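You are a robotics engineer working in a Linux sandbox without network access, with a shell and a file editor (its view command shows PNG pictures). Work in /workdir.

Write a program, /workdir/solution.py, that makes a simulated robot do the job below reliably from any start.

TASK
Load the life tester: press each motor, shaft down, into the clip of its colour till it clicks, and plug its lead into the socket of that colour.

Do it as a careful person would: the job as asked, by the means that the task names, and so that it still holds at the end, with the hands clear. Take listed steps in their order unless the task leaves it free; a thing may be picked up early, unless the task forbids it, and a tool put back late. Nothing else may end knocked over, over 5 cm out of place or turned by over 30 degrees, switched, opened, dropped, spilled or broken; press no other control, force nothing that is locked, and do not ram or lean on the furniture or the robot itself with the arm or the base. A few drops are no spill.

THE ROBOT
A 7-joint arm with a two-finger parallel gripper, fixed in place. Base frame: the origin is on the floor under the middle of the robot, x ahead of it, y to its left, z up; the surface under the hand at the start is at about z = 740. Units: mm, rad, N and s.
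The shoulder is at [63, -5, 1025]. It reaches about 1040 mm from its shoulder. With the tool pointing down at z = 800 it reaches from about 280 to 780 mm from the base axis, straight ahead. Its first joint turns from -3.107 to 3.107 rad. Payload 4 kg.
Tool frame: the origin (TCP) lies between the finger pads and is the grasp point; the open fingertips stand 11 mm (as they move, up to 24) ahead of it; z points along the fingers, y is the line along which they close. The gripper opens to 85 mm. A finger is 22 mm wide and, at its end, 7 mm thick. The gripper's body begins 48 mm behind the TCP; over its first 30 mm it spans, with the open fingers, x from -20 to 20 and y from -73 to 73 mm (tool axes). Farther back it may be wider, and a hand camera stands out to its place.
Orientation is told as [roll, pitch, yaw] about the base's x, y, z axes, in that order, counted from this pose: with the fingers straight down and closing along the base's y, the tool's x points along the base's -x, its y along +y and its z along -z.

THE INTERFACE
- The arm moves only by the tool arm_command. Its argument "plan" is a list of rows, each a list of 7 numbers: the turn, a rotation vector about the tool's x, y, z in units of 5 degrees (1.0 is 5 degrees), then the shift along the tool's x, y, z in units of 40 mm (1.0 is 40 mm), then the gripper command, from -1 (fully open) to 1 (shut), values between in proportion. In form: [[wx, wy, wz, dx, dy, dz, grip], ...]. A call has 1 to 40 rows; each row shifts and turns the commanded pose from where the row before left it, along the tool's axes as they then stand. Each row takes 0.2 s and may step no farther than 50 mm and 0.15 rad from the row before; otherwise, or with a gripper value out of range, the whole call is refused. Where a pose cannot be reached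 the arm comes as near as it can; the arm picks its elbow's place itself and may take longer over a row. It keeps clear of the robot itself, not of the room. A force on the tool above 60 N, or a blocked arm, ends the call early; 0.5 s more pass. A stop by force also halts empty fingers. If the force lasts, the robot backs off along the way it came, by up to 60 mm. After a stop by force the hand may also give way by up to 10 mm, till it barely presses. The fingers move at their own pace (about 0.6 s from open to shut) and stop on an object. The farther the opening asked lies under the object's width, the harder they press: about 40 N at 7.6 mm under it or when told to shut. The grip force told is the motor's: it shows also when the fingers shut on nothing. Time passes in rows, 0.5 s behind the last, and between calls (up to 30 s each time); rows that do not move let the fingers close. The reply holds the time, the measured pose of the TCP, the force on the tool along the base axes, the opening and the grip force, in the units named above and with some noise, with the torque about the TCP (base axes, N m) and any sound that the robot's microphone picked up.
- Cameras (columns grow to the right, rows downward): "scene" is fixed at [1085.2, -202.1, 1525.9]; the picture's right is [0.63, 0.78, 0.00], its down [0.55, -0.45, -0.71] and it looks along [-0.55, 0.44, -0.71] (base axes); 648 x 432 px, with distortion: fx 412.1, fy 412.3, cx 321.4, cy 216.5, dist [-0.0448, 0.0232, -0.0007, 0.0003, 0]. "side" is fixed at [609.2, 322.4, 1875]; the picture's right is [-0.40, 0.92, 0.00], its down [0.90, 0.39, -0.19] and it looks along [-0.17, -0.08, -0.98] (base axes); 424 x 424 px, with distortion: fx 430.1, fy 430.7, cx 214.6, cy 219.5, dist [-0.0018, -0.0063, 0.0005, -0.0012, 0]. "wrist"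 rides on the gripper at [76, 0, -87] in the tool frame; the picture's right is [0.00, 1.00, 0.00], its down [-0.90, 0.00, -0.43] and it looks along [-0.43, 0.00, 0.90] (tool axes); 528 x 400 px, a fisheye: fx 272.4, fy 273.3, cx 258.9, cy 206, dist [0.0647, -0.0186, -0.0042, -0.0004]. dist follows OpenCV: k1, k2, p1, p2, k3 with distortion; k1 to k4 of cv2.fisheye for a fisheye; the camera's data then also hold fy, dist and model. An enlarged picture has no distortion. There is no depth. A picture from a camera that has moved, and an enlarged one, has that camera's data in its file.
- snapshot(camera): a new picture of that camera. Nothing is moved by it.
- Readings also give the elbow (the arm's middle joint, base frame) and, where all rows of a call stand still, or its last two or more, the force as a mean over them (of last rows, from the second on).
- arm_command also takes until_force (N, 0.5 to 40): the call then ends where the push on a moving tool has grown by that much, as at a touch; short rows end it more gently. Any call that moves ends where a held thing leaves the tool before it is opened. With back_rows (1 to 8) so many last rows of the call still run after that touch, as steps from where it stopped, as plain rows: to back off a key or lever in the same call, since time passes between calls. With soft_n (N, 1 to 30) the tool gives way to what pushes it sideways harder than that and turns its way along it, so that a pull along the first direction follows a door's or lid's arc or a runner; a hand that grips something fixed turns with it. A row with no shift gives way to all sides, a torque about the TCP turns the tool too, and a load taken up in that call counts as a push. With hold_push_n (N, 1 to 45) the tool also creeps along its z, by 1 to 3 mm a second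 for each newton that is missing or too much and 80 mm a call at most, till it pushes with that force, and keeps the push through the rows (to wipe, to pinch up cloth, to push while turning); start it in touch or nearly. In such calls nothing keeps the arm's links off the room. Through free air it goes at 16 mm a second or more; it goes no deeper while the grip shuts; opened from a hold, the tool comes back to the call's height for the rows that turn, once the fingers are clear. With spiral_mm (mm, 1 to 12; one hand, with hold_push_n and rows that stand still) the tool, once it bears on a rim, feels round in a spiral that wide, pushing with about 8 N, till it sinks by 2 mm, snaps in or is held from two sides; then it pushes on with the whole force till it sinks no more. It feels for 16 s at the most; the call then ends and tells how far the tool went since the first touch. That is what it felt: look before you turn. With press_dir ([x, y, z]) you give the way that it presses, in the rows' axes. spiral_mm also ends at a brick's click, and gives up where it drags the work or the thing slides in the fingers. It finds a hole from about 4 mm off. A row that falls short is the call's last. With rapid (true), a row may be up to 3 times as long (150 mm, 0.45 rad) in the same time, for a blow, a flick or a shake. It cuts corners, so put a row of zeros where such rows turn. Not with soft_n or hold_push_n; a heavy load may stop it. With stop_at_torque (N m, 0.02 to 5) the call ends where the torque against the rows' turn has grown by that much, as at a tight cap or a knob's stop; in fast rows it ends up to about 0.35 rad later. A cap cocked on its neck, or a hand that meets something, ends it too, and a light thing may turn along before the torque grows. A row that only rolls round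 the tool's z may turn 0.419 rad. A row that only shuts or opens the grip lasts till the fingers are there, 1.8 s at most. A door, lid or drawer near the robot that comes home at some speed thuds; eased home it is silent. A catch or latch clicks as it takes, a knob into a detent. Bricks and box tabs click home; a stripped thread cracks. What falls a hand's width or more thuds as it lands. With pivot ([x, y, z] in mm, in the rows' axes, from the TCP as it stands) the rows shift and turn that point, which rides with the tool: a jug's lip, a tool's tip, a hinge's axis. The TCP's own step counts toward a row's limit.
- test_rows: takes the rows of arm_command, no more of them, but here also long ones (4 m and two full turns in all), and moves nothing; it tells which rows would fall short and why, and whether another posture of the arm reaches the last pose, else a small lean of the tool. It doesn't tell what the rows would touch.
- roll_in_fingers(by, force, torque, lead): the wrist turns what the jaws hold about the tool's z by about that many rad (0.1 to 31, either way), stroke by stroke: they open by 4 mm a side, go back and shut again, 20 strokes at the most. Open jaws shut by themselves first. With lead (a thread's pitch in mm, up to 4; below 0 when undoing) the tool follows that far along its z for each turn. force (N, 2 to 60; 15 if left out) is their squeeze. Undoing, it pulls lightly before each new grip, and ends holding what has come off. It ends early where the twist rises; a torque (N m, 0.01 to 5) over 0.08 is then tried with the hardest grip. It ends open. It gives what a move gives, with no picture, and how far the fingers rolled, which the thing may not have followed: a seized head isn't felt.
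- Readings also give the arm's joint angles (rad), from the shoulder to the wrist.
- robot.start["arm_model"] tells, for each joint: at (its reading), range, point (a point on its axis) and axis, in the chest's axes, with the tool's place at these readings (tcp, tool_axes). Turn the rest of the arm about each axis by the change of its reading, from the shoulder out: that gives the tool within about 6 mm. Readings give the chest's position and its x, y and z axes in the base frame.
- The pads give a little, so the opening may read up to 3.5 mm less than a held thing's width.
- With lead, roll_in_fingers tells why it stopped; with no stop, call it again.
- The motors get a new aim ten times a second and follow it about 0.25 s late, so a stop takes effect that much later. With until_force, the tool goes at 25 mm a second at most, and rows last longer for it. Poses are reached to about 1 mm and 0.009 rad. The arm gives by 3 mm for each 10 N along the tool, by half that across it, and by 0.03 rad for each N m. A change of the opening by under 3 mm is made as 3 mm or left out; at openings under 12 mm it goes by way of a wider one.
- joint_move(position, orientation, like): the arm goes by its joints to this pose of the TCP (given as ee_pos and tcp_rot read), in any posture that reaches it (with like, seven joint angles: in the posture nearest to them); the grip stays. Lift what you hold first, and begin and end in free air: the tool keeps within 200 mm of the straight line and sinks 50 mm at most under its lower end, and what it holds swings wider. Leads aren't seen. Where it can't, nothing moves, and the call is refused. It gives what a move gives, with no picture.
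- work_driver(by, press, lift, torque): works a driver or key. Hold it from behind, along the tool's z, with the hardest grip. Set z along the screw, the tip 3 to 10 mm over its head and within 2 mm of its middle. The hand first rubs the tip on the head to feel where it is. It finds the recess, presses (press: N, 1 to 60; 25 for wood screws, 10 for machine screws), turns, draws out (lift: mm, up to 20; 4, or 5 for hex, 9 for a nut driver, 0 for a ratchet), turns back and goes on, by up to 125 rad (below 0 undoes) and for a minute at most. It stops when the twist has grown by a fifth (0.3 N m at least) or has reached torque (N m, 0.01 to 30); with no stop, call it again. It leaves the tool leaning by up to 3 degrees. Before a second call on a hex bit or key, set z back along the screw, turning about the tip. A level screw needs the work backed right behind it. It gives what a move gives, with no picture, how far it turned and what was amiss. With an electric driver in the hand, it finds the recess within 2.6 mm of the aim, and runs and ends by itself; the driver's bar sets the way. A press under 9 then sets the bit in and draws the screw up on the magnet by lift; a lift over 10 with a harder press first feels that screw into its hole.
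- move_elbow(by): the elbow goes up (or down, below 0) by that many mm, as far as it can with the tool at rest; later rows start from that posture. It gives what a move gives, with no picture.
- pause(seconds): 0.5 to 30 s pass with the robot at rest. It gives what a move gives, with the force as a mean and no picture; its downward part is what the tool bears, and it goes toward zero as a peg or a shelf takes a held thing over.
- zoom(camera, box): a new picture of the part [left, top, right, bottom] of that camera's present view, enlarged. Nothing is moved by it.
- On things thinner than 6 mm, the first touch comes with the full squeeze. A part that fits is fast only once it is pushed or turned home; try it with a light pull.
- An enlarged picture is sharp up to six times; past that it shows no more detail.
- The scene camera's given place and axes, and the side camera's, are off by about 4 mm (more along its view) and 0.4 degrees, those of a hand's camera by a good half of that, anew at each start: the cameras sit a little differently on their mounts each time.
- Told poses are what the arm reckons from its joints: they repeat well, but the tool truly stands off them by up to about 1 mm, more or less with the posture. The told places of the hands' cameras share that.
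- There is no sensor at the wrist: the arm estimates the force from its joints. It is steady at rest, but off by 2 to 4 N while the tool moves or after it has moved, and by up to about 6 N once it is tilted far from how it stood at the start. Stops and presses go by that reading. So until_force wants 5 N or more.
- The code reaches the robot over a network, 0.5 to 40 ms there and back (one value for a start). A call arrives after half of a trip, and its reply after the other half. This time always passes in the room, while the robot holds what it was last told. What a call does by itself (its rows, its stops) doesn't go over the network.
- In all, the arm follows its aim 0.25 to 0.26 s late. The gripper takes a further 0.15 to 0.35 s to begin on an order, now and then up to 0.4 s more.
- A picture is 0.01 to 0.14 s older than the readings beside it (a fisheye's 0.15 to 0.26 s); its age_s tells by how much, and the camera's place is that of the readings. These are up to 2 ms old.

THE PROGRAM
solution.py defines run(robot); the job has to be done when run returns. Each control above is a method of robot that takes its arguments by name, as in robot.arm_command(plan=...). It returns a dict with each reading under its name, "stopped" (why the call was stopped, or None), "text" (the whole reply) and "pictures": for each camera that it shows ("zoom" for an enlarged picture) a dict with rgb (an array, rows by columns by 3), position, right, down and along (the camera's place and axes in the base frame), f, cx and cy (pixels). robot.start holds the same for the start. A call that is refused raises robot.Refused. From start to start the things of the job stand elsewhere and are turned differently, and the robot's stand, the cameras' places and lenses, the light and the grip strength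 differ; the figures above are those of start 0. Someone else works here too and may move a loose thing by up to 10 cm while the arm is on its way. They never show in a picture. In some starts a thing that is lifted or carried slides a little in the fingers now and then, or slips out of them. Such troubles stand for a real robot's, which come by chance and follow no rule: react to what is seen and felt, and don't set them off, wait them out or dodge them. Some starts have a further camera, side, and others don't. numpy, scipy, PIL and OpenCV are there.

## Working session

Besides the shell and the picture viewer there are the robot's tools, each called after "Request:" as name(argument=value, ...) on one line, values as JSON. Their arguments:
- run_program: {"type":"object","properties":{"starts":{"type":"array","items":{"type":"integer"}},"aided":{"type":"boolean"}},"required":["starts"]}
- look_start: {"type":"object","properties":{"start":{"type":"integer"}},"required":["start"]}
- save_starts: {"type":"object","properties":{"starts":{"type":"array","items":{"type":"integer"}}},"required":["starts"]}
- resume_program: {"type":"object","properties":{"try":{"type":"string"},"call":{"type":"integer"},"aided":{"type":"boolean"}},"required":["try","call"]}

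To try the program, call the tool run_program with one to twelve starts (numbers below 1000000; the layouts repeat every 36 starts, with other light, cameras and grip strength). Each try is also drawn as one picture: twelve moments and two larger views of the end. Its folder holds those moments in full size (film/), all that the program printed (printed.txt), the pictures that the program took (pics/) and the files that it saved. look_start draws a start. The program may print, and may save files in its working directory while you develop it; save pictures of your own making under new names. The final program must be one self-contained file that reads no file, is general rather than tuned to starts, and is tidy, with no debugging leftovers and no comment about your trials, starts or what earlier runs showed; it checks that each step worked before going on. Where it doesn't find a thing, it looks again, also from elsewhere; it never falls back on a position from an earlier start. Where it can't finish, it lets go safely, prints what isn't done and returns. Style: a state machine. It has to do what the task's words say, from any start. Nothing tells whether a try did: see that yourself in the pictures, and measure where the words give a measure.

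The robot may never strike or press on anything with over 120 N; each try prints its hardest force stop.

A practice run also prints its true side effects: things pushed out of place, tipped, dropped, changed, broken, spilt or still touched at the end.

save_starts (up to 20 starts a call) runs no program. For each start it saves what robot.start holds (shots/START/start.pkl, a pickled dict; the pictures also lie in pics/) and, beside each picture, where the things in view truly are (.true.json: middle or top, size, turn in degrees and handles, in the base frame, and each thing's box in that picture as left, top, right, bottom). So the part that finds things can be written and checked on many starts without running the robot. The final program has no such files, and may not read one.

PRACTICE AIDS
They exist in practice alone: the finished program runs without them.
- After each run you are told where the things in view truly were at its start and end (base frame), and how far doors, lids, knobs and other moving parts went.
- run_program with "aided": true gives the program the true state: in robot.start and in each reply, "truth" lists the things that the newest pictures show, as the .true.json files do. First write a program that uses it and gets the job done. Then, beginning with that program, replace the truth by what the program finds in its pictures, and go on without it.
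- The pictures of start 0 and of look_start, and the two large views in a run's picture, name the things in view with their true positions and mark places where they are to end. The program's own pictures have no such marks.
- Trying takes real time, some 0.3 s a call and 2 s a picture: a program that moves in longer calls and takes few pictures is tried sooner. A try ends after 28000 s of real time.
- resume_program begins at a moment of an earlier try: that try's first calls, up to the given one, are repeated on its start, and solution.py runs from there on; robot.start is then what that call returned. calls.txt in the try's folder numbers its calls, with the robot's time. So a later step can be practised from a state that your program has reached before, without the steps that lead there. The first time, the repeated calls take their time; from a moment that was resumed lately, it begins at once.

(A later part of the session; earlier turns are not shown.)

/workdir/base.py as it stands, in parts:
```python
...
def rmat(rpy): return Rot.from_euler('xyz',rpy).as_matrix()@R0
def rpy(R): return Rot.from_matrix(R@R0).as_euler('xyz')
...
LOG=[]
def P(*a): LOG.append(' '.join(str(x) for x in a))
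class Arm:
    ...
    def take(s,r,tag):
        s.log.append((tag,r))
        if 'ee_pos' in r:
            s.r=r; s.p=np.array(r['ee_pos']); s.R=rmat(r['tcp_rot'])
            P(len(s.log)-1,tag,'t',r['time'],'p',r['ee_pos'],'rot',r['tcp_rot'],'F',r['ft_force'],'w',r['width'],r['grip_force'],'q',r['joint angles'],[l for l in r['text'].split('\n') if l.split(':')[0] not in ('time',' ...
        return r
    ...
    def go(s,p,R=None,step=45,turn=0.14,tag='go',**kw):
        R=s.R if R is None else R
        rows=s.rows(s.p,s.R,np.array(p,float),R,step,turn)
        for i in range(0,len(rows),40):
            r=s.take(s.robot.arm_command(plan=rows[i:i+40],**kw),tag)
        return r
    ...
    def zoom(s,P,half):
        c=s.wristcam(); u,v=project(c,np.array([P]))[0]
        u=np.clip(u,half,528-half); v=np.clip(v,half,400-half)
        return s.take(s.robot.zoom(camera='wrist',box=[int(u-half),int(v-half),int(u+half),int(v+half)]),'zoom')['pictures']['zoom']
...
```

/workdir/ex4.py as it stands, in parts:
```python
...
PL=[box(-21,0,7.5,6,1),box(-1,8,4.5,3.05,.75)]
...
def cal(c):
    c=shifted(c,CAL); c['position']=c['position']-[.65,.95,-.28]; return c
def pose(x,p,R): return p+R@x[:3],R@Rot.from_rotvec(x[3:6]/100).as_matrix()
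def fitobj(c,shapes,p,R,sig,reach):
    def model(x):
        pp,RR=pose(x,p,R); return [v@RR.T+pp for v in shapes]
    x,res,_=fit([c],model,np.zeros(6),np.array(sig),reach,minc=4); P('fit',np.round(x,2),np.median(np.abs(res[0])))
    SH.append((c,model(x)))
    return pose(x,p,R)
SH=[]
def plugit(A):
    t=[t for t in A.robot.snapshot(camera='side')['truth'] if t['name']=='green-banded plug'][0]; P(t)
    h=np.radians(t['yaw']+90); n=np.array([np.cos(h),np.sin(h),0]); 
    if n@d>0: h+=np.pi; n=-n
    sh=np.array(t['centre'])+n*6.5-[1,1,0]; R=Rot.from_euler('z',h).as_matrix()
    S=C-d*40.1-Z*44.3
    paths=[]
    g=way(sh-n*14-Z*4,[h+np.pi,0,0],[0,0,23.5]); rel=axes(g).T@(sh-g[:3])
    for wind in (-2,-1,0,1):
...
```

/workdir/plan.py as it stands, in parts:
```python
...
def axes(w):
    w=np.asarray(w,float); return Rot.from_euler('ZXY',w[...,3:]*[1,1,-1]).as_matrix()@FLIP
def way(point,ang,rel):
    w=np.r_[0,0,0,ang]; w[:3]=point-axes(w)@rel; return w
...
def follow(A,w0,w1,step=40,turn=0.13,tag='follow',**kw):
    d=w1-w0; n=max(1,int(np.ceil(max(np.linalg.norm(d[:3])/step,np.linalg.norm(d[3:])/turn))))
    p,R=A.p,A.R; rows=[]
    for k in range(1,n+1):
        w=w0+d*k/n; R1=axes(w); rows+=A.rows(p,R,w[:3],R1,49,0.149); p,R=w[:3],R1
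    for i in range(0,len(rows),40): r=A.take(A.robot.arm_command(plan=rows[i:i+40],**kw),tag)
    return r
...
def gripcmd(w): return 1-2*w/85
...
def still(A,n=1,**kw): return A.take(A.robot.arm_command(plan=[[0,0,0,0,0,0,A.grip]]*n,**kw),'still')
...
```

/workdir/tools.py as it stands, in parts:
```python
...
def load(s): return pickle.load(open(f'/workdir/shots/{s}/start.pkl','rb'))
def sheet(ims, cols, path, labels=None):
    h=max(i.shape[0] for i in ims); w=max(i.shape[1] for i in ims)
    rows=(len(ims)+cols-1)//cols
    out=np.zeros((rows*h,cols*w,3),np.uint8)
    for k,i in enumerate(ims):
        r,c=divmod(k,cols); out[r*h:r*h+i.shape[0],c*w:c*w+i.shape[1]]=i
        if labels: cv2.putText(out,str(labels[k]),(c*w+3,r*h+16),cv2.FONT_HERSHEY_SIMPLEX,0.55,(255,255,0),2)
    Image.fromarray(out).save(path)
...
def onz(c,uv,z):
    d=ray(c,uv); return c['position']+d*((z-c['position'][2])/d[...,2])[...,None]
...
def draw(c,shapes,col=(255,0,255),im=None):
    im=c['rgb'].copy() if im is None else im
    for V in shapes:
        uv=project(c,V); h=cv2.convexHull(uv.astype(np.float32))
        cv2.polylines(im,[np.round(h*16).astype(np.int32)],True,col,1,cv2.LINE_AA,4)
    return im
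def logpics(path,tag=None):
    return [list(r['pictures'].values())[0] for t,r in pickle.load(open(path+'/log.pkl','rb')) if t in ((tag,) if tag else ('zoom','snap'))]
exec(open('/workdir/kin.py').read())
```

```bash
cd /workdir && cut -c1-250 runs/011_start0/log.txt | sed -e 's/ q \[[^]]*\]//' ; python -c "
from tools import *
ps=logpics('runs/011_start0')
print(len(ps))
sheet([cv2.resize(p['rgb'],(400,400)) for p in ps],4,'tmp/a.png',list(range(len(ps))))
"
```

```text
0 start t 0.0 p [370.6, 267.2, 1104.4] rot [0.004, 0.002, 0.002] F [0.0, 0.0, 0.0] w 85.1 0.1 []
[(np.float64(-1.3), np.float64(0.38)), (np.float64(-1.0), np.float64(0.33)), (np.float64(-7.0), np.float64(0.08)), (np.float64(-0.7), np.float64(0.13)), (np.float64(-5.6), np.float64(0.38)), (np.float64(0.7), np.float64(-6.72)), (np.float64(-5.3), np
1 jm t 2.6 p [414.4, 318.9, 916.7] rot [-0.001, 0.695, -0.4] F [-0.4, -1.0, 1.8] w 85.1 0.1 []
2 follow t 4.0 p [438.3, 309.7, 797.4] rot [0.002, 0.705, -0.396] F [-0.7, -0.4, 2.0] w 45.2 0.1 []
3 follow t 5.1 p [414.2, 318.3, 766.3] rot [-0.002, 0.695, -0.4] F [0.6, -1.9, 1.8] w 45.2 0.2 []
4 still t 6.9 p [414.4, 318.1, 766.8] rot [-0.004, 0.695, -0.402] F [0.5, -2.4, 2.5] w 24.7 40.3 ['mean force: [0.48, -2.48, 2.25]']
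5 follow t 9.1 p [414.1, 319.8, 996.6] rot [0.0, 0.695, -0.398] F [-0.6, -1.8, -0.8] w 24.7 39.5 []
6 follow t 12.2 p [461.8, 240.5, 1019.0] rot [0.009, -0.869, -0.525] F [-2.3, 3.1, -0.1] w 24.7 39.2 []
7 follow t 14.1 p [461.2, 241.0, 888.4] rot [-0.007, -0.876, -0.513] F [-2.0, 1.1, 0.0] w 24.7 39.9 []
8 follow t 16.3 p [567.0, 348.1, 869.8] rot [-0.002, -0.867, -0.515] F [-2.2, -0.7, -0.4] w 24.7 40.5 []
9 still t 17.0 p [566.8, 347.9, 870.2] rot [0.0, -0.867, -0.515] F [-1.9, -0.5, -0.8] w 24.7 39.7 ['mean force: [-2.11, -0.49, -0.5]']
11 follow t 18.0 p [568.0, 347.3, 848.9] rot [-0.002, -0.876, -0.513] F [-1.0, 1.3, 0.4] w 24.7 39.5 []
12 still t 18.7 p [568.1, 347.0, 849.3] rot [-0.002, -0.874, -0.513] F [-1.0, 1.3, 0.2] w 24.7 39.8 ['mean force: [-0.97, 1.43, 0.26]']
14 down t 19.5 p [568.0, 346.7, 847.0] rot [-0.002, -0.876, -0.513] F [-1.4, 0.5, 1.1] w 24.7 40.0 []
15 down t 20.3 p [568.1, 347.0, 845.8] rot [-0.002, -0.876, -0.513] F [-1.6, 0.5, 0.7] w 24.7 39.5 []
16 down t 21.0 p [567.9, 346.9, 843.4] rot [-0.004, -0.876, -0.513] F [-2.6, 1.0, -0.5] w 24.7 39.1 []
17 down t 21.7 p [567.8, 346.9, 842.0] rot [-0.002, -0.876, -0.515] F [-1.7, 1.1, 0.9] w 24.7 39.7 []
18 down t 22.5 p [567.5, 346.9, 841.8] rot [-0.002, -0.878, -0.515] F [-2.5, 0.9, 3.2] w 24.7 40.0 []
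19 down t 23.2 p [566.5, 347.1, 841.1] rot [0.0, -0.88, -0.517] F [-3.7, 0.4, 5.4] w 24.7 39.8 []
20 down t 24.0 p [566.4, 347.1, 841.0] rot [-0.002, -0.882, -0.516] F [-6.1, -0.8, 8.8] w 24.7 39.5 []
21 down t 24.7 p [566.4, 347.1, 840.9] rot [0.002, -0.883, -0.52] F [-7.5, -1.4, 11.6] w 24.7 40.0 []
22 down t 25.4 p [566.2, 347.1, 840.8] rot [0.003, -0.887, -0.524] F [-8.4, -2.0, 14.6] w 24.7 39.7 []
23 down t 26.2 p [566.1, 347.2, 840.7] rot [0.007, -0.888, -0.527] F [-9.3, -2.5, 17.6] w 24.7 40.3 []
24 down t 26.9 p [566.0, 347.1, 840.6] rot [0.009, -0.89, -0.529] F [-10.4, -3.1, 20.5] w 24.7 40.1 []
25 down t 27.6 p [565.8, 347.2, 840.5] rot [0.012, -0.893, -0.532] F [-11.8, -3.8, 23.1] w 24.7 40.0 []
26 down t 28.4 p [566.0, 346.6, 839.3] rot [0.012, -0.895, -0.532] F [-12.9, -4.4, 24.6] w 24.3 39.7 []
27 down t 29.1 p [566.3, 346.5, 833.8] rot [0.0, -0.887, -0.522] F [-10.9, -3.5, 20.3] w 24.3 39.3 []
29 still t 30.9 p [566.8, 347.1, 832.8] rot [-0.004, -0.887, -0.52] F [-2.5, 0.6, 0.7] w 40.3 0.1 ['mean force: [-2.97, 0.24, 0.94]']
30 go t 31.8 p [533.8, 365.3, 853.4] rot [-0.002, -0.878, -0.516] F [0.0, 1.1, -1.4] w 40.3 0.1 []
31 still t 32.5 p [534.0, 365.4, 853.1] rot [-0.002, -0.876, -0.516] F [-0.3, 1.0, -1.3] w 40.3 0.1 ['mean force: [-0.09, 0.98, -1.41]']
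33 go t 33.7 p [533.9, 365.1, 973.2] rot [-0.002, -0.873, -0.515] F [-1.2, 0.6, -1.5] w 40.3 0.2 []
{'name': 'green-banded plug', 'centre': [480.0, 241.0, 746.0], 'size': [15.0, 12.0, 29.0], 'yaw': -33.0, 'tilt': 90, 'foot_top_z': [740.0, 752.0]}
[0.8250128  0.45540993]
34 jm t 38.2 p [482.9, 246.2, 915.0] rot [-0.005, 0.002, -2.149] F [-0.2, 0.6, 0.9] w 40.3 0.1 []
35 follow t 39.3 p [483.2, 246.0, 805.5] rot [0.003, -0.005, -2.142] F [-0.4, -1.2, 0.9] w 32.3 0.1 []
36 still t 40.1 p [483.2, 245.9, 806.0] rot [0.003, -0.005, -2.142] F [-0.3, -1.0, 0.5] w 32.3 0.0 ['mean force: [-0.4, -1.02, 0.45]']
fit [ 1.83 -1.78 -0.25 -0.01 -0.1  -1.  ] 0.5535074137911637
38 follow t 41.4 p [481.4, 245.8, 764.9] rot [0.006, 0.003, -2.161] F [0.6, 0.8, 1.2] w 32.3 0.2 []
39 still t 42.7 p [481.4, 245.5, 764.7] rot [0.006, 0.003, -2.161] F [0.4, 0.7, 1.1] w 15.2 39.5 ['mean force: [0.53, 0.67, 1.16]']
40 follow t 43.4 p [482.8, 246.5, 796.5] rot [0.0, -0.002, -2.145] F [-0.4, -0.2, -0.5] w 15.2 39.8 []
41 follow t 49.2 p [502.6, 263.8, 792.8] rot [0.002, -0.002, 0.785] F [-0.1, 0.8, 0.4] w 15.2 39.9 []
43 follow t 50.3 p [530.1, 289.9, 783.6] rot [0.003, -0.002, 0.779] F [-1.4, 0.3, 1.4] w 15.2 40.4 []
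44 still t 51.1 p [529.9, 290.0, 783.7] rot [0.003, -0.002, 0.779] F [-1.2, 0.2, 1.3] w 15.2 40.1 ['mean force: [-1.27, 0.31, 1.29]']
fit [-0.52  0.09  0.23  0.03 -0.15  1.16] 1.0581154102605625
fit [ 1.44 -1.62 -0.35 -0.   -0.14  0.  ] 0.2588996206015483
err [18.29101175 -0.71188469 -0.74196445] [-0.00277943 -0.00604444  0.01212756]
46 go t 51.9 p [533.8, 292.6, 782.3] rot [0.002, 0.0, 0.779] F [-0.4, 0.7, 0.2] w 15.2 39.7 []
47 still t 52.6 p [533.6, 292.9, 782.8] rot [0.003, -0.002, 0.779] F [0.1, 1.3, 0.0] w 15.2 39.5 ['mean force: [-0.02, 1.43, -0.02]']
fit [ 0.74  0.08 -0.03 -0.63  1.09  0.7 ] 1.6354201982161811
fit [ 1.31 -1.51 -0.14 -0.01 -0.11  0.01] 0.2582105514349906
err [12.23502976 -0.03169565  0.62690275] [-0.0093466   0.00608366  0.00744269]
49 go t 53.4 p [534.3, 293.6, 783.8] rot [0.002, -0.002, 0.779] F [0.6, 1.5, 0.4] w 15.2 40.0 []
50 push t 54.1 p [535.5, 294.9, 784.1] rot [0.003, -0.002, 0.779] F [-0.4, 1.5, 0.0] w 15.2 39.5 []
51 push t 54.9 p [536.3, 296.0, 784.1] rot [0.003, -0.002, 0.779] F [-0.5, 0.1, 0.5] w 15.2 39.9 []
52 push t 55.6 p [537.0, 296.7, 783.6] rot [0.003, -0.002, 0.779] F [0.0, -0.3, 0.4] w 15.2 39.4 []
53 push t 56.4 p [538.8, 297.3, 784.1] rot [0.003, -0.002, 0.779] F [-0.7, 0.2, 1.1] w 15.2 39.7 []
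54 push t 57.1 p [539.6, 298.6, 783.8] rot [0.003, -0.002, 0.779] F [-1.2, -0.9, 0.6] w 15.2 39.4 []
55 push t 57.8 p [539.7, 298.7, 783.8] rot [0.003, 0.004, 0.779] F [-4.0, -3.1, 1.7] w 15.2 39.7 []
56 push t 58.6 p [539.7, 298.7, 783.8] rot [0.003, 0.005, 0.779] F [-5.5, -4.2, 2.7] w 15.2 39.4 []
57 push t 59.3 p [539.8, 298.8, 783.9] rot [0.004, 0.009, 0.778] F [-8.7, -6.9, 3.3] w 15.2 39.8 []
58 push t 60.0 p [539.8, 298.8, 783.9] rot [0.005, 0.012, 0.778] F [-10.6, -8.4, 4.1] w 15.2 39.8 []
59 push t 60.8 p [539.9, 298.8, 783.9] rot [0.007, 0.014, 0.778] F [-13.0, -9.2, 4.8] w 15.2 39.7 []
60 push t 61.5 p [539.9, 298.9, 784.0] rot [0.007, 0.019, 0.777] F [-15.6, -11.5, 6.1] w 14.8 39.7 []
61 push t 62.3 p [540.0, 298.9, 784.0] rot [0.009, 0.021, 0.777] F [-16.8, -12.6, 6.5] w 14.8 39.6 []
62 push t 63.0 p [540.1, 299.0, 784.0] rot [0.009, 0.026, 0.777] F [-19.8, -15.1, 7.8] w 14.8 39.3 []
63 push t 63.7 p [540.1, 299.0, 784.0] rot [0.008, 0.028, 0.776] F [-21.7, -16.5, 8.2] w 15.2 39.5 []
65 still t 65.7 p [540.4, 298.8, 784.0] rot [0.008, 0.028, 0.776] F [-0.8, -0.2, 0.5] w 23.6 0.1 ['mean force: [-0.91, -0.45, 0.66]']
66 go t 66.4 p [545.1, 304.2, 809.3] rot [0.004, 0.011, 0.786] F [-4.7, -4.3, -5.3] w 23.6 0.0 []
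68 go t 68.4 p [547.8, 307.3, 933.0] rot [0.002, -0.002, 0.782] F [0.1, 0.1, 0.4] w 23.6 0.0 []
12
```

View /workdir/tmp/a.png

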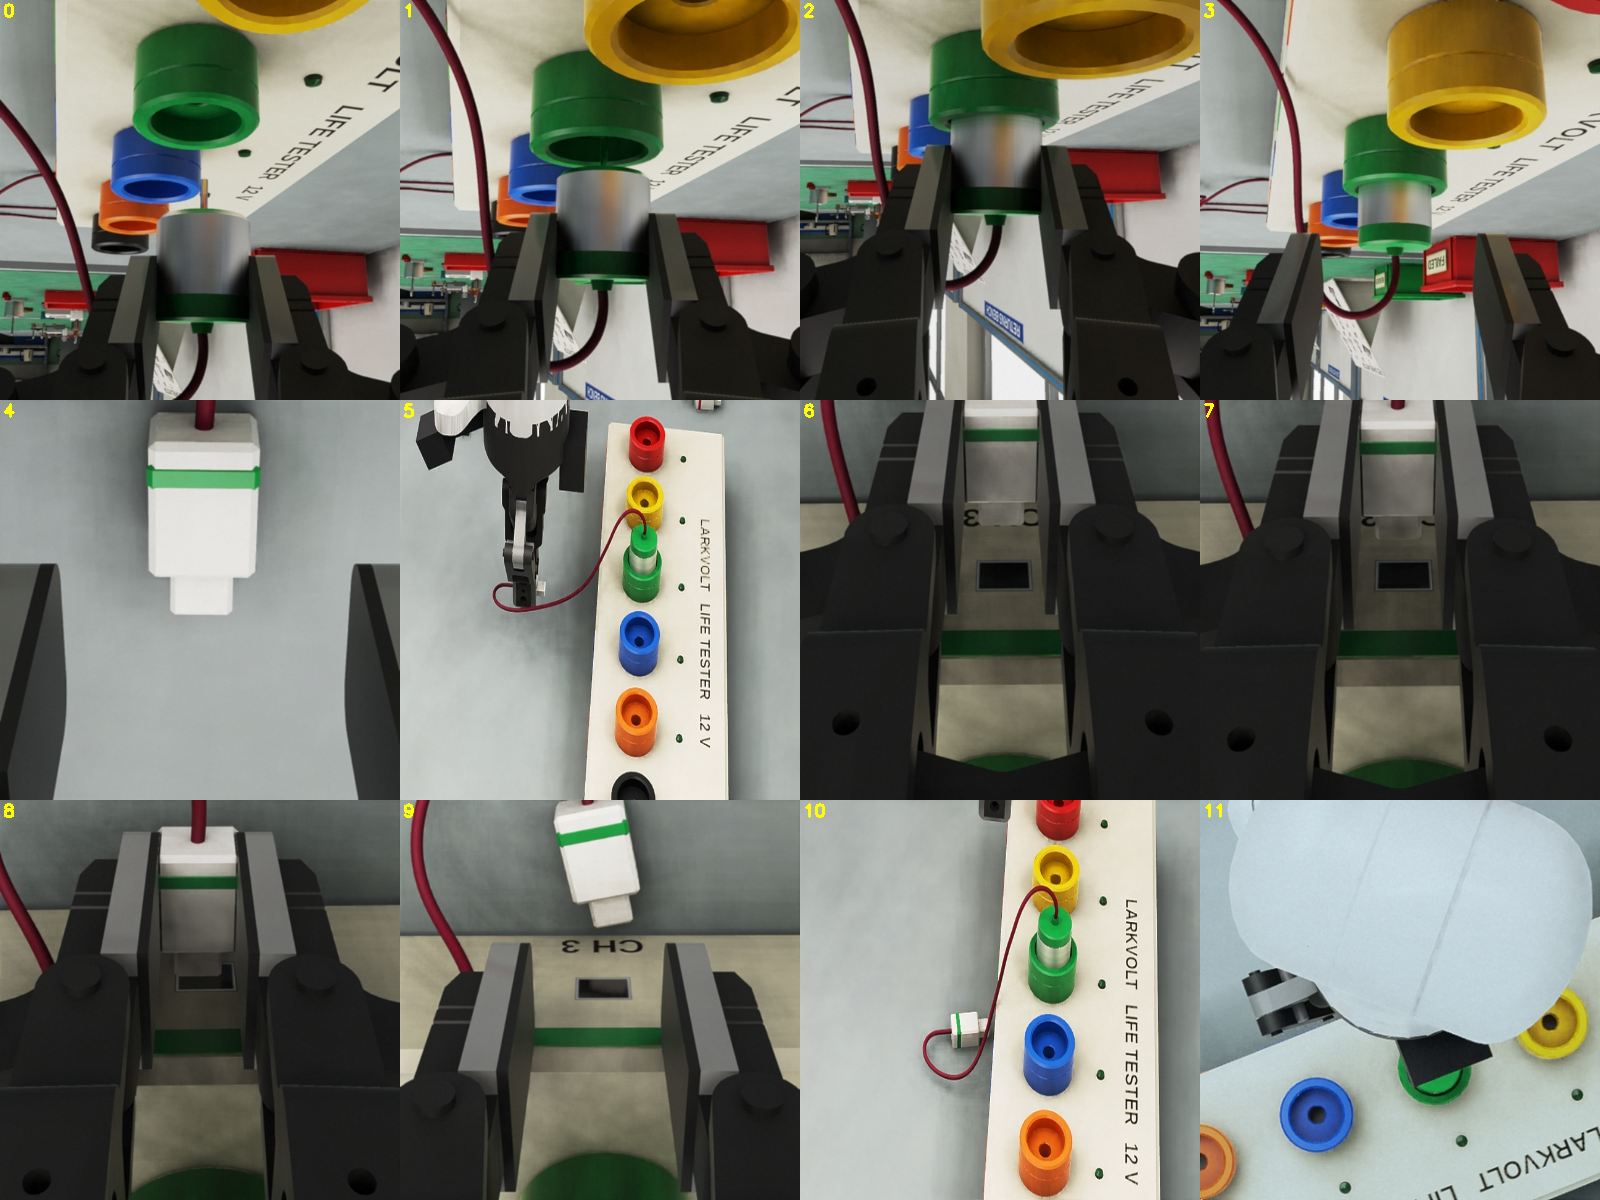

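```bash
cd /workdir && python -c "
from tools import *
SH=pickle.load(open('runs/011_start0/sh.pkl','rb'))
ps=logpics('runs/011_start0')
def g(im): return (255*(im/255)**0.6).astype(np.uint8)
ims=[draw(SH[0][0],SH[0][1])]
for k in (1,3):
    c=SH[k][0]; im=g(c['rgb']); draw(c,SH[k][1],im=im); draw(c,SH[k+1][1],im=im); ims.append(im)
ims+= [g(ps[6]['rgb']),g(ps[7]['rgb']),g(ps[8]['rgb'])]
sheet(ims,3,'tmp/a.png')
"
```

```text
(no output)
```

View /workdir/tmp/a.png

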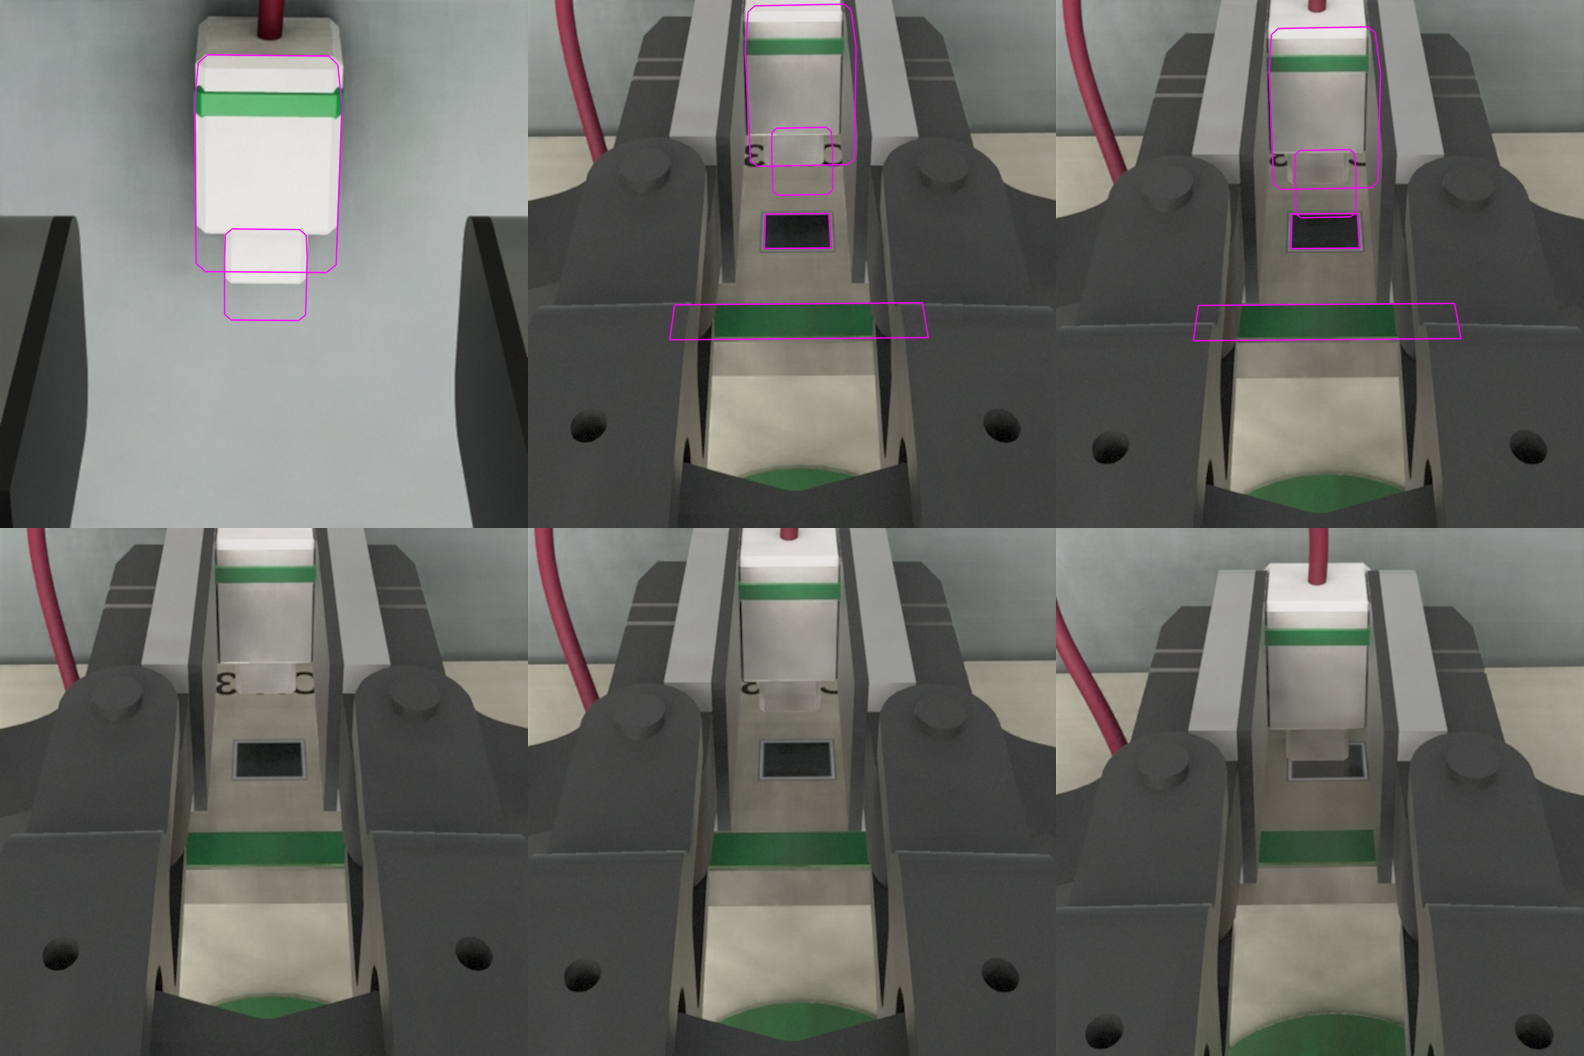

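```bash
cd /workdir && cat > t2.py <<'E'
from tools import *
LOGS=pickle.load(open('runs/011_start0/log.pkl','rb'))
SH=pickle.load(open('runs/011_start0/sh.pkl','rb'))
src=open('ex4.py').read(); exec(src[src.index('def box'):src.index('def plugit')]); SH0=pickle.load(open('runs/011_start0/sh.pkl','rb'))
Z=np.array([0,0,1.])
def g(im): return (255*(im/255)**0.6).astype(np.uint8)
c=cal(LOGS[37][1]['pictures']['zoom'])
print(onz(c,[[265,234],[265,283],[270,56]],752), onz(c,[265,283],749))
sh=onz(c,[265,234],752); sh[2]=746; h=np.radians(57+180); R=Rot.from_euler('z',h).as_matrix()
sh,R=fitobj(c,PL,sh,R,[3,3,.5,1,1,5],[12,8,4,3]); print(sh,R[:,0],LOG[-1])
ims=[draw(c,SH[-1][1])]
r=LOGS[39][1]; p=np.array(r['ee_pos']); T=rmat(r['tcp_rot']); rp,rR=T.T@(sh-p),T.T@R; print('rel',rp)
yaw=.7827; Rt=Rot.from_euler('z',yaw).as_matrix(); d=Rt[:,0]; C=np.array([602.4,319.1,808.7])-[.65,.95,-.28]+Rt[:,1]*31; S=C-d*40.1-Z*44.3
sock=[np.array([[0,-5.2,-3.67],[0,-5.2,3.67],[0,5.2,3.67],[0,5.2,-3.67]]),np.array([[0,-18,14.2],[0,-18,20.1],[0,18,20.1],[0,18,14.2]])]
for k in (45,48,64):
    r=LOGS[k-1][1]; p=np.array(r['ee_pos']); T=rmat(r['tcp_rot']); c=cal(LOGS[k][1]['pictures']['zoom'])
    im=g(c['rgb'])
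    pp,pR=fitobj(c,PL,p+T@rp,T@rR,[1,1,1,2,2,2],[10,6,4,3]); print(LOG[-1]); draw(c,SH[-1][1],im=im)
    sp,sR=fitobj(c,sock,S,Rt,[1,1,1,.3,.3,.3],[10,6,4,3]); print(LOG[-1],sR.T@(sp-pp), T.T@(c['position']-p)); draw(c,SH[-1][1],im=im); ims.append(im)
sheet(ims,2,'tmp/a.png')
E
python t2.py
```

```text
[[475.87 238.59 752.  ]
 [472.58 233.49 752.  ]
 [487.42 255.57 752.  ]] [471.54 231.86 749.  ]
[475.27 237.43 744.84] [-0.55 -0.83 -0.01] fit [ 1.31  0.13 -1.16  0.05  0.51 -1.11] 0.3370243881396393
rel [-10.18  -0.72  19.83]
fit [-0.8  -0.18 -0.19 -0.4   0.83 -0.29] 0.25496620808130804
fit [ 1.44 -1.62 -0.35 -0.   -0.14  0.  ] 0.2588996206015483 [22.72 -0.44  0.61] [ 73.97  -2.29 -86.89]
fit [-0.9  -0.05  0.22 -0.21  0.17 -0.17] 0.2646521573645365
fit [ 1.31 -1.51 -0.14 -0.01 -0.11  0.01] 0.2582105514349906 [18.02  0.08  1.31] [ 73.9   -2.21 -87.19]
fit [-0.37 -0.09 -0.53 -0.09  1.23 -0.33] 0.39295842615443516
fit [ 0.61 -1.37  0.04  0.03 -0.03 -0.04] 0.5094983447464979 [8.5  0.45 1.35] [ 73.83  -2.41 -86.93]
```

View /workdir/tmp/a.png

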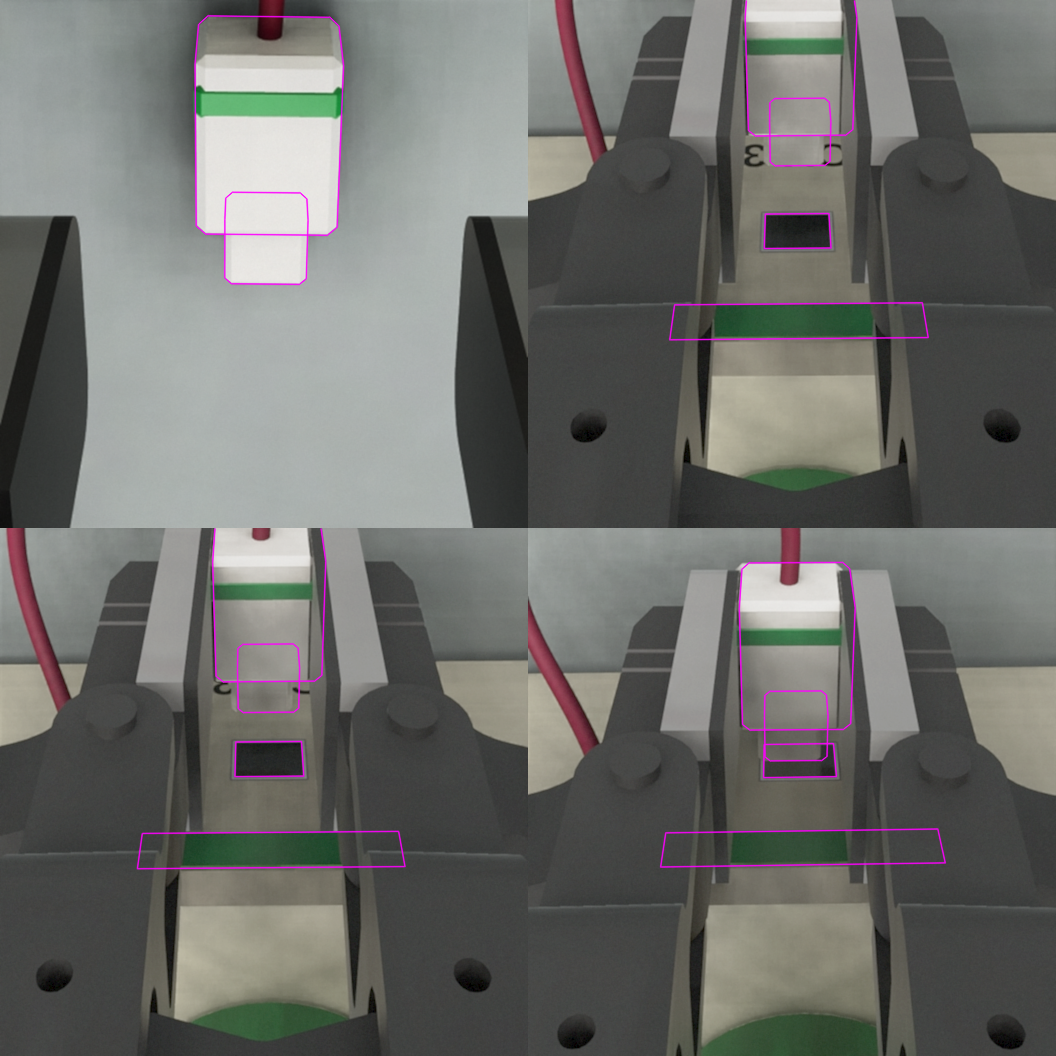

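```bash
cd /workdir && sed -n '25,29p;52,57p' runs/011_start0/calls.txt | cut -c1-200; cp shots/0/start.pkl tmp/s0.pkl; cat > ex5.py <<'E'
W0=dict(f=272.4,fy=273.3,cx=258.9,cy=206,dist=[0.0647,-0.0186,-0.0042,-0.0004],model='fisheye',rgb=None)
def run(robot):
    robot.start['pictures']={'wrist':W0}
    A=Arm(robot); A.grip=1
    try:
        yaw=.7827; d=np.array([np.cos(yaw),np.sin(yaw),0]); S=np.array([551.4,311.8,764.6])
        r=A.take(robot.arm_command(plan=[[0,0,0,0,0,0,1]]*3,hold_push_n=30,spiral_mm=4,press_dir=list(A.R.T@d)),'spiral')
        A.zoom(S,70)
        for k in range(10):
            if 'heard' in r['text'] or -(r['ft_force']@d)>45: break
            r=A.take(A.robot.arm_command(plan=[[0,0,0,*(A.R.T@(d*1.5)/40),1]]),'push')
        A.zoom(S,70); A.grip=gripcmd(24); still(A); A.go(A.p+Z*30-d*5); still(A); A.zoom(S,70); A.go(A.p+Z*120);still(A); A.zoom(S,40)
    finally: pickle.dump(A.log,open('log.pkl','wb')); open('log.txt','w').write('\n'.join(LOG))
E
cat base.py kin.py plan.py fit.py ex5.py > solution.py
```

```text
25 27.6 s arm_command
26 28.4 s arm_command
27 29.1 s arm_command
28 29.2 s zoom
29 30.9 s arm_command
52 54.9 s arm_command
53 55.6 s arm_command
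54 56.4 s arm_command
55 57.1 s arm_command
56 57.8 s arm_command
57 58.6 s arm_command
```

Request:
resume_program(try="011_start0", call=54, aided=true)

```text
start 0: the program ran to its end; ended at 77 s after 20 calls; force stops 0; side effects: none; picture: runs/012_start0/film.png
truly, at the start (base frame, mm): motor lead middle [442.0, 634.0, 749.0]; red test motor middle [443.0, 686.0, 752.0], turned -8.0 degrees; red-banded plug middle [451.0, 565.0, 746.0], turned -43.0 degrees; motor lead middle [726.0, 103.0, 751.0]; yellow test motor middle [683.0, 53.0, 752.0], turned -59.0 degrees; yellow-banded plug middle [796.0, 176.0, 746.0], turned -73.0 degrees; motor lead middle [386.0, 353.0, 745.0]; green test motor middle [394.0, 330.0, 752.0], turned 67.0 degrees; green-banded plug middle [402.0, 451.0, 746.0], turned -23.0 degrees; motor lead middle [801.0, 3.0, 745.0]; blue test motor middle [770.0, -36.0, 752.0], turned 35.0 degrees; blue-banded plug middle [882.0, 89.0, 746.0], turned -46.0 degrees; motor lead middle [272.0, 536.0, 744.0]; orange test motor middle [238.0, 496.0, 752.0], turned 71.0 degrees; orange-banded plug middle [351.0, 619.0, 746.0], turned -51.0 degrees; motor lead middle [773.0, 28.0, 743.0]
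truly, at the end (base frame, mm): motor lead middle [442.0, 634.0, 749.0]; red test motor middle [443.0, 686.0, 752.0], turned -8.0 degrees; red-banded plug middle [451.0, 565.0, 746.0], turned -43.0 degrees; motor lead middle [726.0, 103.0, 751.0]; yellow test motor middle [683.0, 53.0, 752.0], turned -59.0 degrees; yellow-banded plug middle [796.0, 176.0, 746.0], turned -73.0 degrees; motor lead middle [559.0, 294.0, 799.0]; green test motor middle [579.0, 340.0, 812.0], turned 113.0 degrees; green-banded plug middle [545.0, 306.0, 768.0], turned 135.0 degrees; motor lead middle [801.0, 3.0, 745.0]; blue test motor middle [770.0, -36.0, 752.0], turned 35.0 degrees; blue-banded plug middle [882.0, 89.0, 746.0], turned -46.0 degrees; motor lead middle [272.0, 536.0, 744.0]; orange test motor middle [238.0, 496.0, 752.0], turned 71.0 degrees; orange-banded plug middle [351.0, 619.0, 746.0], turned -51.0 degrees; motor lead middle [773.0, 28.0, 743.0]
```

```bash
cd /workdir && cut -c1-450 runs/012_start0/log.txt | sed -e 's/ q \[[^]]*\]//' ; python -c "
from tools import *
ps=logpics('runs/012_start0')
def g(im): return (255*(im/255)**0.6).astype(np.uint8)
sheet([g(p['rgb']) for p in ps],2,'tmp/a.png',list(range(len(ps))))
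"
```

```text
0 start t 56.4 p [538.8, 297.4, 784.0] rot [0.004, -0.002, 0.778] F [-0.7, 0.2, 1.1] w 15.2 39.6 []
1 spiral t 64.3 p [543.8, 304.8, 787.2] rot [-0.003, 0.049, 0.786] F [-0.6, -1.2, 1.0] w 14.8 40.4 ['mean force: [-8.32, -7.7, 1.66]', 'the tool went since the first touch: [3.9, 6.1, 3.4]', 'stopped in row 3: it sank and bears again, or is held from two sides; the commanded pose is now the measured one']
3 push t 65.1 p [543.8, 304.8, 787.2] rot [-0.003, 0.049, 0.786] F [-3.8, -4.0, 2.0] w 14.8 39.6 []
4 push t 65.8 p [543.8, 304.8, 787.2] rot [-0.004, 0.051, 0.783] F [-5.5, -5.0, 2.6] w 14.8 39.8 []
5 push t 66.6 p [543.8, 304.9, 787.2] rot [-0.004, 0.051, 0.783] F [-10.1, -7.5, 3.8] w 14.8 40.3 []
6 push t 67.3 p [543.8, 304.9, 787.2] rot [-0.003, 0.052, 0.784] F [-11.7, -9.0, 4.7] w 14.8 39.6 []
7 push t 68.0 p [543.8, 304.9, 787.2] rot [-0.004, 0.054, 0.784] F [-14.9, -11.5, 5.7] w 14.8 39.2 []
8 push t 68.8 p [543.8, 304.9, 787.2] rot [-0.003, 0.054, 0.782] F [-16.8, -13.0, 6.4] w 14.8 39.5 []
9 push t 69.5 p [543.8, 304.9, 787.2] rot [-0.004, 0.056, 0.782] F [-19.8, -15.6, 7.3] w 14.8 40.1 []
10 push t 70.3 p [543.8, 304.9, 787.2] rot [-0.004, 0.056, 0.782] F [-21.6, -17.4, 7.9] w 14.8 39.6 []
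11 push t 71.0 p [543.8, 304.9, 787.2] rot [-0.004, 0.058, 0.782] F [-25.9, -19.5, 9.4] w 14.8 39.3 []
12 push t 71.7 p [543.8, 304.9, 787.2] rot [-0.004, 0.058, 0.782] F [-27.7, -20.7, 9.9] w 14.8 40.1 []
14 still t 73.6 p [543.7, 304.8, 787.2] rot [-0.003, 0.053, 0.784] F [-0.3, -1.1, 0.5] w 23.6 0.1 ['mean force: [-0.17, -1.07, 0.64]']
15 go t 74.3 p [545.3, 305.8, 808.7] rot [-0.005, 0.078, 0.786] F [-13.6, -9.9, -7.8] w 23.6 0.0 []
16 still t 75.0 p [545.4, 305.8, 809.3] rot [-0.003, 0.08, 0.786] F [-12.8, -9.4, -7.4] w 23.6 0.1 ['mean force: [-12.84, -9.34, -7.6]']
18 go t 76.4 p [548.7, 309.9, 937.7] rot [-0.004, 0.051, 0.785] F [0.0, 0.3, 0.3] w 23.6 0.0 []
19 still t 77.1 p [548.8, 309.5, 937.0] rot [-0.004, 0.052, 0.785] F [0.2, 0.2, 0.3] w 23.6 0.0 ['mean force: [0.11, 0.22, 0.18]']
```

View /workdir/tmp/a.png

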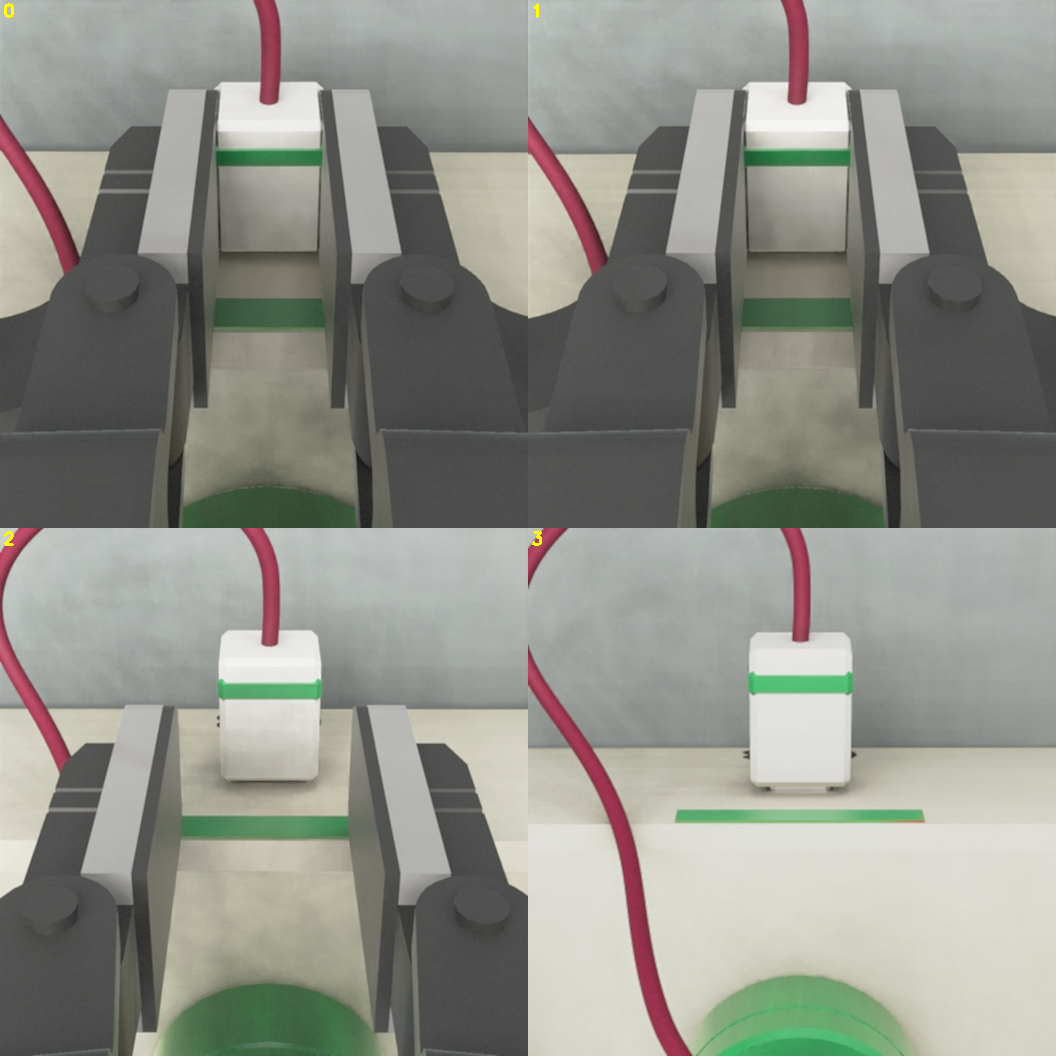

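```bash
cd /workdir
cat > ex5.py <<'E'
W0=dict(f=272.4,fy=273.3,cx=258.9,cy=206,dist=[0.0647,-0.0186,-0.0042,-0.0004],model='fisheye',rgb=None)
def push(A,dirn,fmax,step=1.5,n=40):
    tot=0; f0=np.array(A.r['ft_force'])*0
    for k in range(n):
        r=A.take(A.robot.arm_command(plan=[[0,0,0,*(A.R.T@(dirn*step)/40),1]]),'push'); tot+=step
        if 'heard' in r['text'] or -(r['ft_force']@dirn)>fmax: break
    f=-(r['ft_force']@dirn)
    while f>4 and tot>0:
        r=A.take(A.robot.arm_command(plan=[[0,0,0,*(A.R.T@(-dirn*4)/40),1]]),'back'); tot-=4; f=-(r['ft_force']@dirn)
def run(robot):
    st=pickle.load(open('/workdir/tmp/s0.pkl','rb')) if 0 else None
    robot.start['pictures']={'wrist':W0}
    A=Arm(robot); A.grip=1
    try:
        r=A.take(robot.arm_command(plan=[[0,0,0,0,0,0,1]]*3,hold_push_n=35,spiral_mm=4,press_dir=list(A.R.T@-Z)),'spiral')
        A.zoom(C+Z*10,100)
        if 'heard' not in r['text']: push(A,-Z,48,2.5)
        A.zoom(C+Z*10,100)
        A.grip=gripcmd(40); still(A)
        A.go(A.p-A.R[:,2]*50); still(A); A.zoom(C,100)
        A.go(A.p+Z*120); plugit(A)
    finally: pickle.dump(A.log,open('log.pkl','wb')); open('log.txt','w').write('\n'.join(LOG))
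def plugit(A):
    t=[t for t in A.robot.snapshot(camera='side')['truth'] if t['name']=='green-banded plug'][0]; P(t)
    h=np.radians(t['yaw']+90); n=np.array([np.cos(h),np.sin(h),0]); 
    if n@d>0: h+=np.pi; n=-n
    sh=np.array(t['centre'])+n*10-[1,1,1]; R=Rot.from_euler('z',h).as_matrix()
    S=C-d*39.2-Z*43.3
    h=(h+2*np.pi)%(2*np.pi)-2*np.pi
    g=way(sh-n*15-Z*3,[h+np.pi,0,0],[0,0,23.5]); rel=axes(g).T@(sh-g[:3])
    ang=[yaw+np.pi,0,0]
    W=[g+[0,0,150,0,0,0],g+[0,0,40,0,0,0],g,g+[0,0,30,0,0,0],way(S-d*55+Z*8,ang,rel),way(S-d*16,ang,rel)]
    A.take(A.robot.joint_move(position=[float(x) for x in W[0][:3]],orientation=[float(x) for x in rpy(axes(W[0]))]),'jm')
    A.grip=gripcmd(32); follow(A,W[0],W[1]); still(A)
    c=cal(A.zoom(sh,55)); sh,R=fitobj(c,PL,sh,R,[3,3,.5,1,1,5],[20,12,8,4,3])
    n=R[:,0]*[1,1,0]; h2=np.arctan2(n[1],n[0]); h+=(h2-h+np.pi)%(2*np.pi)-np.pi
    g=way(sh-n*15-Z*3,[h+np.pi,0,0],[0,0,23.5])
    follow(A,W[1],g,15); A.grip=1; still(A); z0=A.p[2]; A.zoom(sh,60)
    rp,rR=A.R.T@(sh-A.p),A.R.T@R
    follow(A,g,W[3]); follow(A,W[3],W[4]); follow(A,W[4],W[5],20)
    Rt=Rot.from_euler('z',yaw).as_matrix()
    for it in range(2):
        still(A); c=cal(A.zoom(S,70))
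        sock=[np.array([[0,-5.2,-3.67],[0,-5.2,3.67],[0,5.2,3.67],[0,5.2,-3.67]]),np.array([[0,-18,14.2],[0,-18,20.1],[0,18,20.1],[0,18,14.2]])]
        sp,sR=fitobj(c,sock,S,Rt,[1,1,1,.3,.3,.3],[10,6,4,3])
        pp=A.p+A.R@(rp*[1,0,1]); e=sR.T@(sp-pp); P('err',e,z0+22-A.p[2]); e[2]=z0+22-A.p[2]
        A.go(A.p+sR@(e-[11 if it else 14,0,0]),step=5)
    push(A,d,45)
    A.zoom(S,70); A.grip=gripcmd(24); still(A); A.go(A.p+Z*30); A.zoom(S,70); A.go(A.p+Z*120);still(A); A.zoom(S,40)
    pickle.dump(SH,open('sh.pkl','wb'))
E
cat base.py kin.py plan.py fit.py ex4.py ex5.py > solution.py
```

```text
(no output)
```

Request:
resume_program(try="011_start0", call=16, aided=true)

```text
start 0: the program ran to its end; ended at 79 s after 69 calls; force stops 0; side effects: none; picture: runs/013_start0/film.png
truly, at the start (base frame, mm): motor lead middle [442.0, 634.0, 749.0]; red test motor middle [443.0, 686.0, 752.0], turned -8.0 degrees; red-banded plug middle [451.0, 565.0, 746.0], turned -43.0 degrees; motor lead middle [726.0, 103.0, 751.0]; yellow test motor middle [683.0, 53.0, 752.0], turned -59.0 degrees; yellow-banded plug middle [796.0, 176.0, 746.0], turned -73.0 degrees; motor lead middle [386.0, 353.0, 745.0]; green test motor middle [394.0, 330.0, 752.0], turned 67.0 degrees; green-banded plug middle [402.0, 451.0, 746.0], turned -23.0 degrees; motor lead middle [801.0, 3.0, 745.0]; blue test motor middle [770.0, -36.0, 752.0], turned 35.0 degrees; blue-banded plug middle [882.0, 89.0, 746.0], turned -46.0 degrees; motor lead middle [272.0, 536.0, 744.0]; orange test motor middle [238.0, 496.0, 752.0], turned 71.0 degrees; orange-banded plug middle [351.0, 619.0, 746.0], turned -51.0 degrees; motor lead middle [773.0, 28.0, 743.0]
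truly, at the end (base frame, mm): motor lead middle [442.0, 634.0, 749.0]; red test motor middle [443.0, 686.0, 752.0], turned -8.0 degrees; red-banded plug middle [451.0, 565.0, 746.0], turned -43.0 degrees; motor lead middle [726.0, 103.0, 751.0]; yellow test motor middle [683.0, 53.0, 752.0], turned -59.0 degrees; yellow-banded plug middle [796.0, 176.0, 746.0], turned -73.0 degrees; motor lead middle [528.0, 315.0, 810.0]; green test motor middle [579.0, 341.0, 810.0], turned 117.0 degrees; green-banded plug middle [546.0, 307.0, 767.0], turned 135.0 degrees; motor lead middle [801.0, 3.0, 745.0]; blue test motor middle [770.0, -36.0, 752.0], turned 35.0 degrees; blue-banded plug middle [882.0, 89.0, 746.0], turned -46.0 degrees; motor lead middle [272.0, 536.0, 744.0]; orange test motor middle [238.0, 496.0, 752.0], turned 71.0 degrees; orange-banded plug middle [351.0, 619.0, 746.0], turned -51.0 degrees; motor lead middle [773.0, 28.0, 743.0]
```

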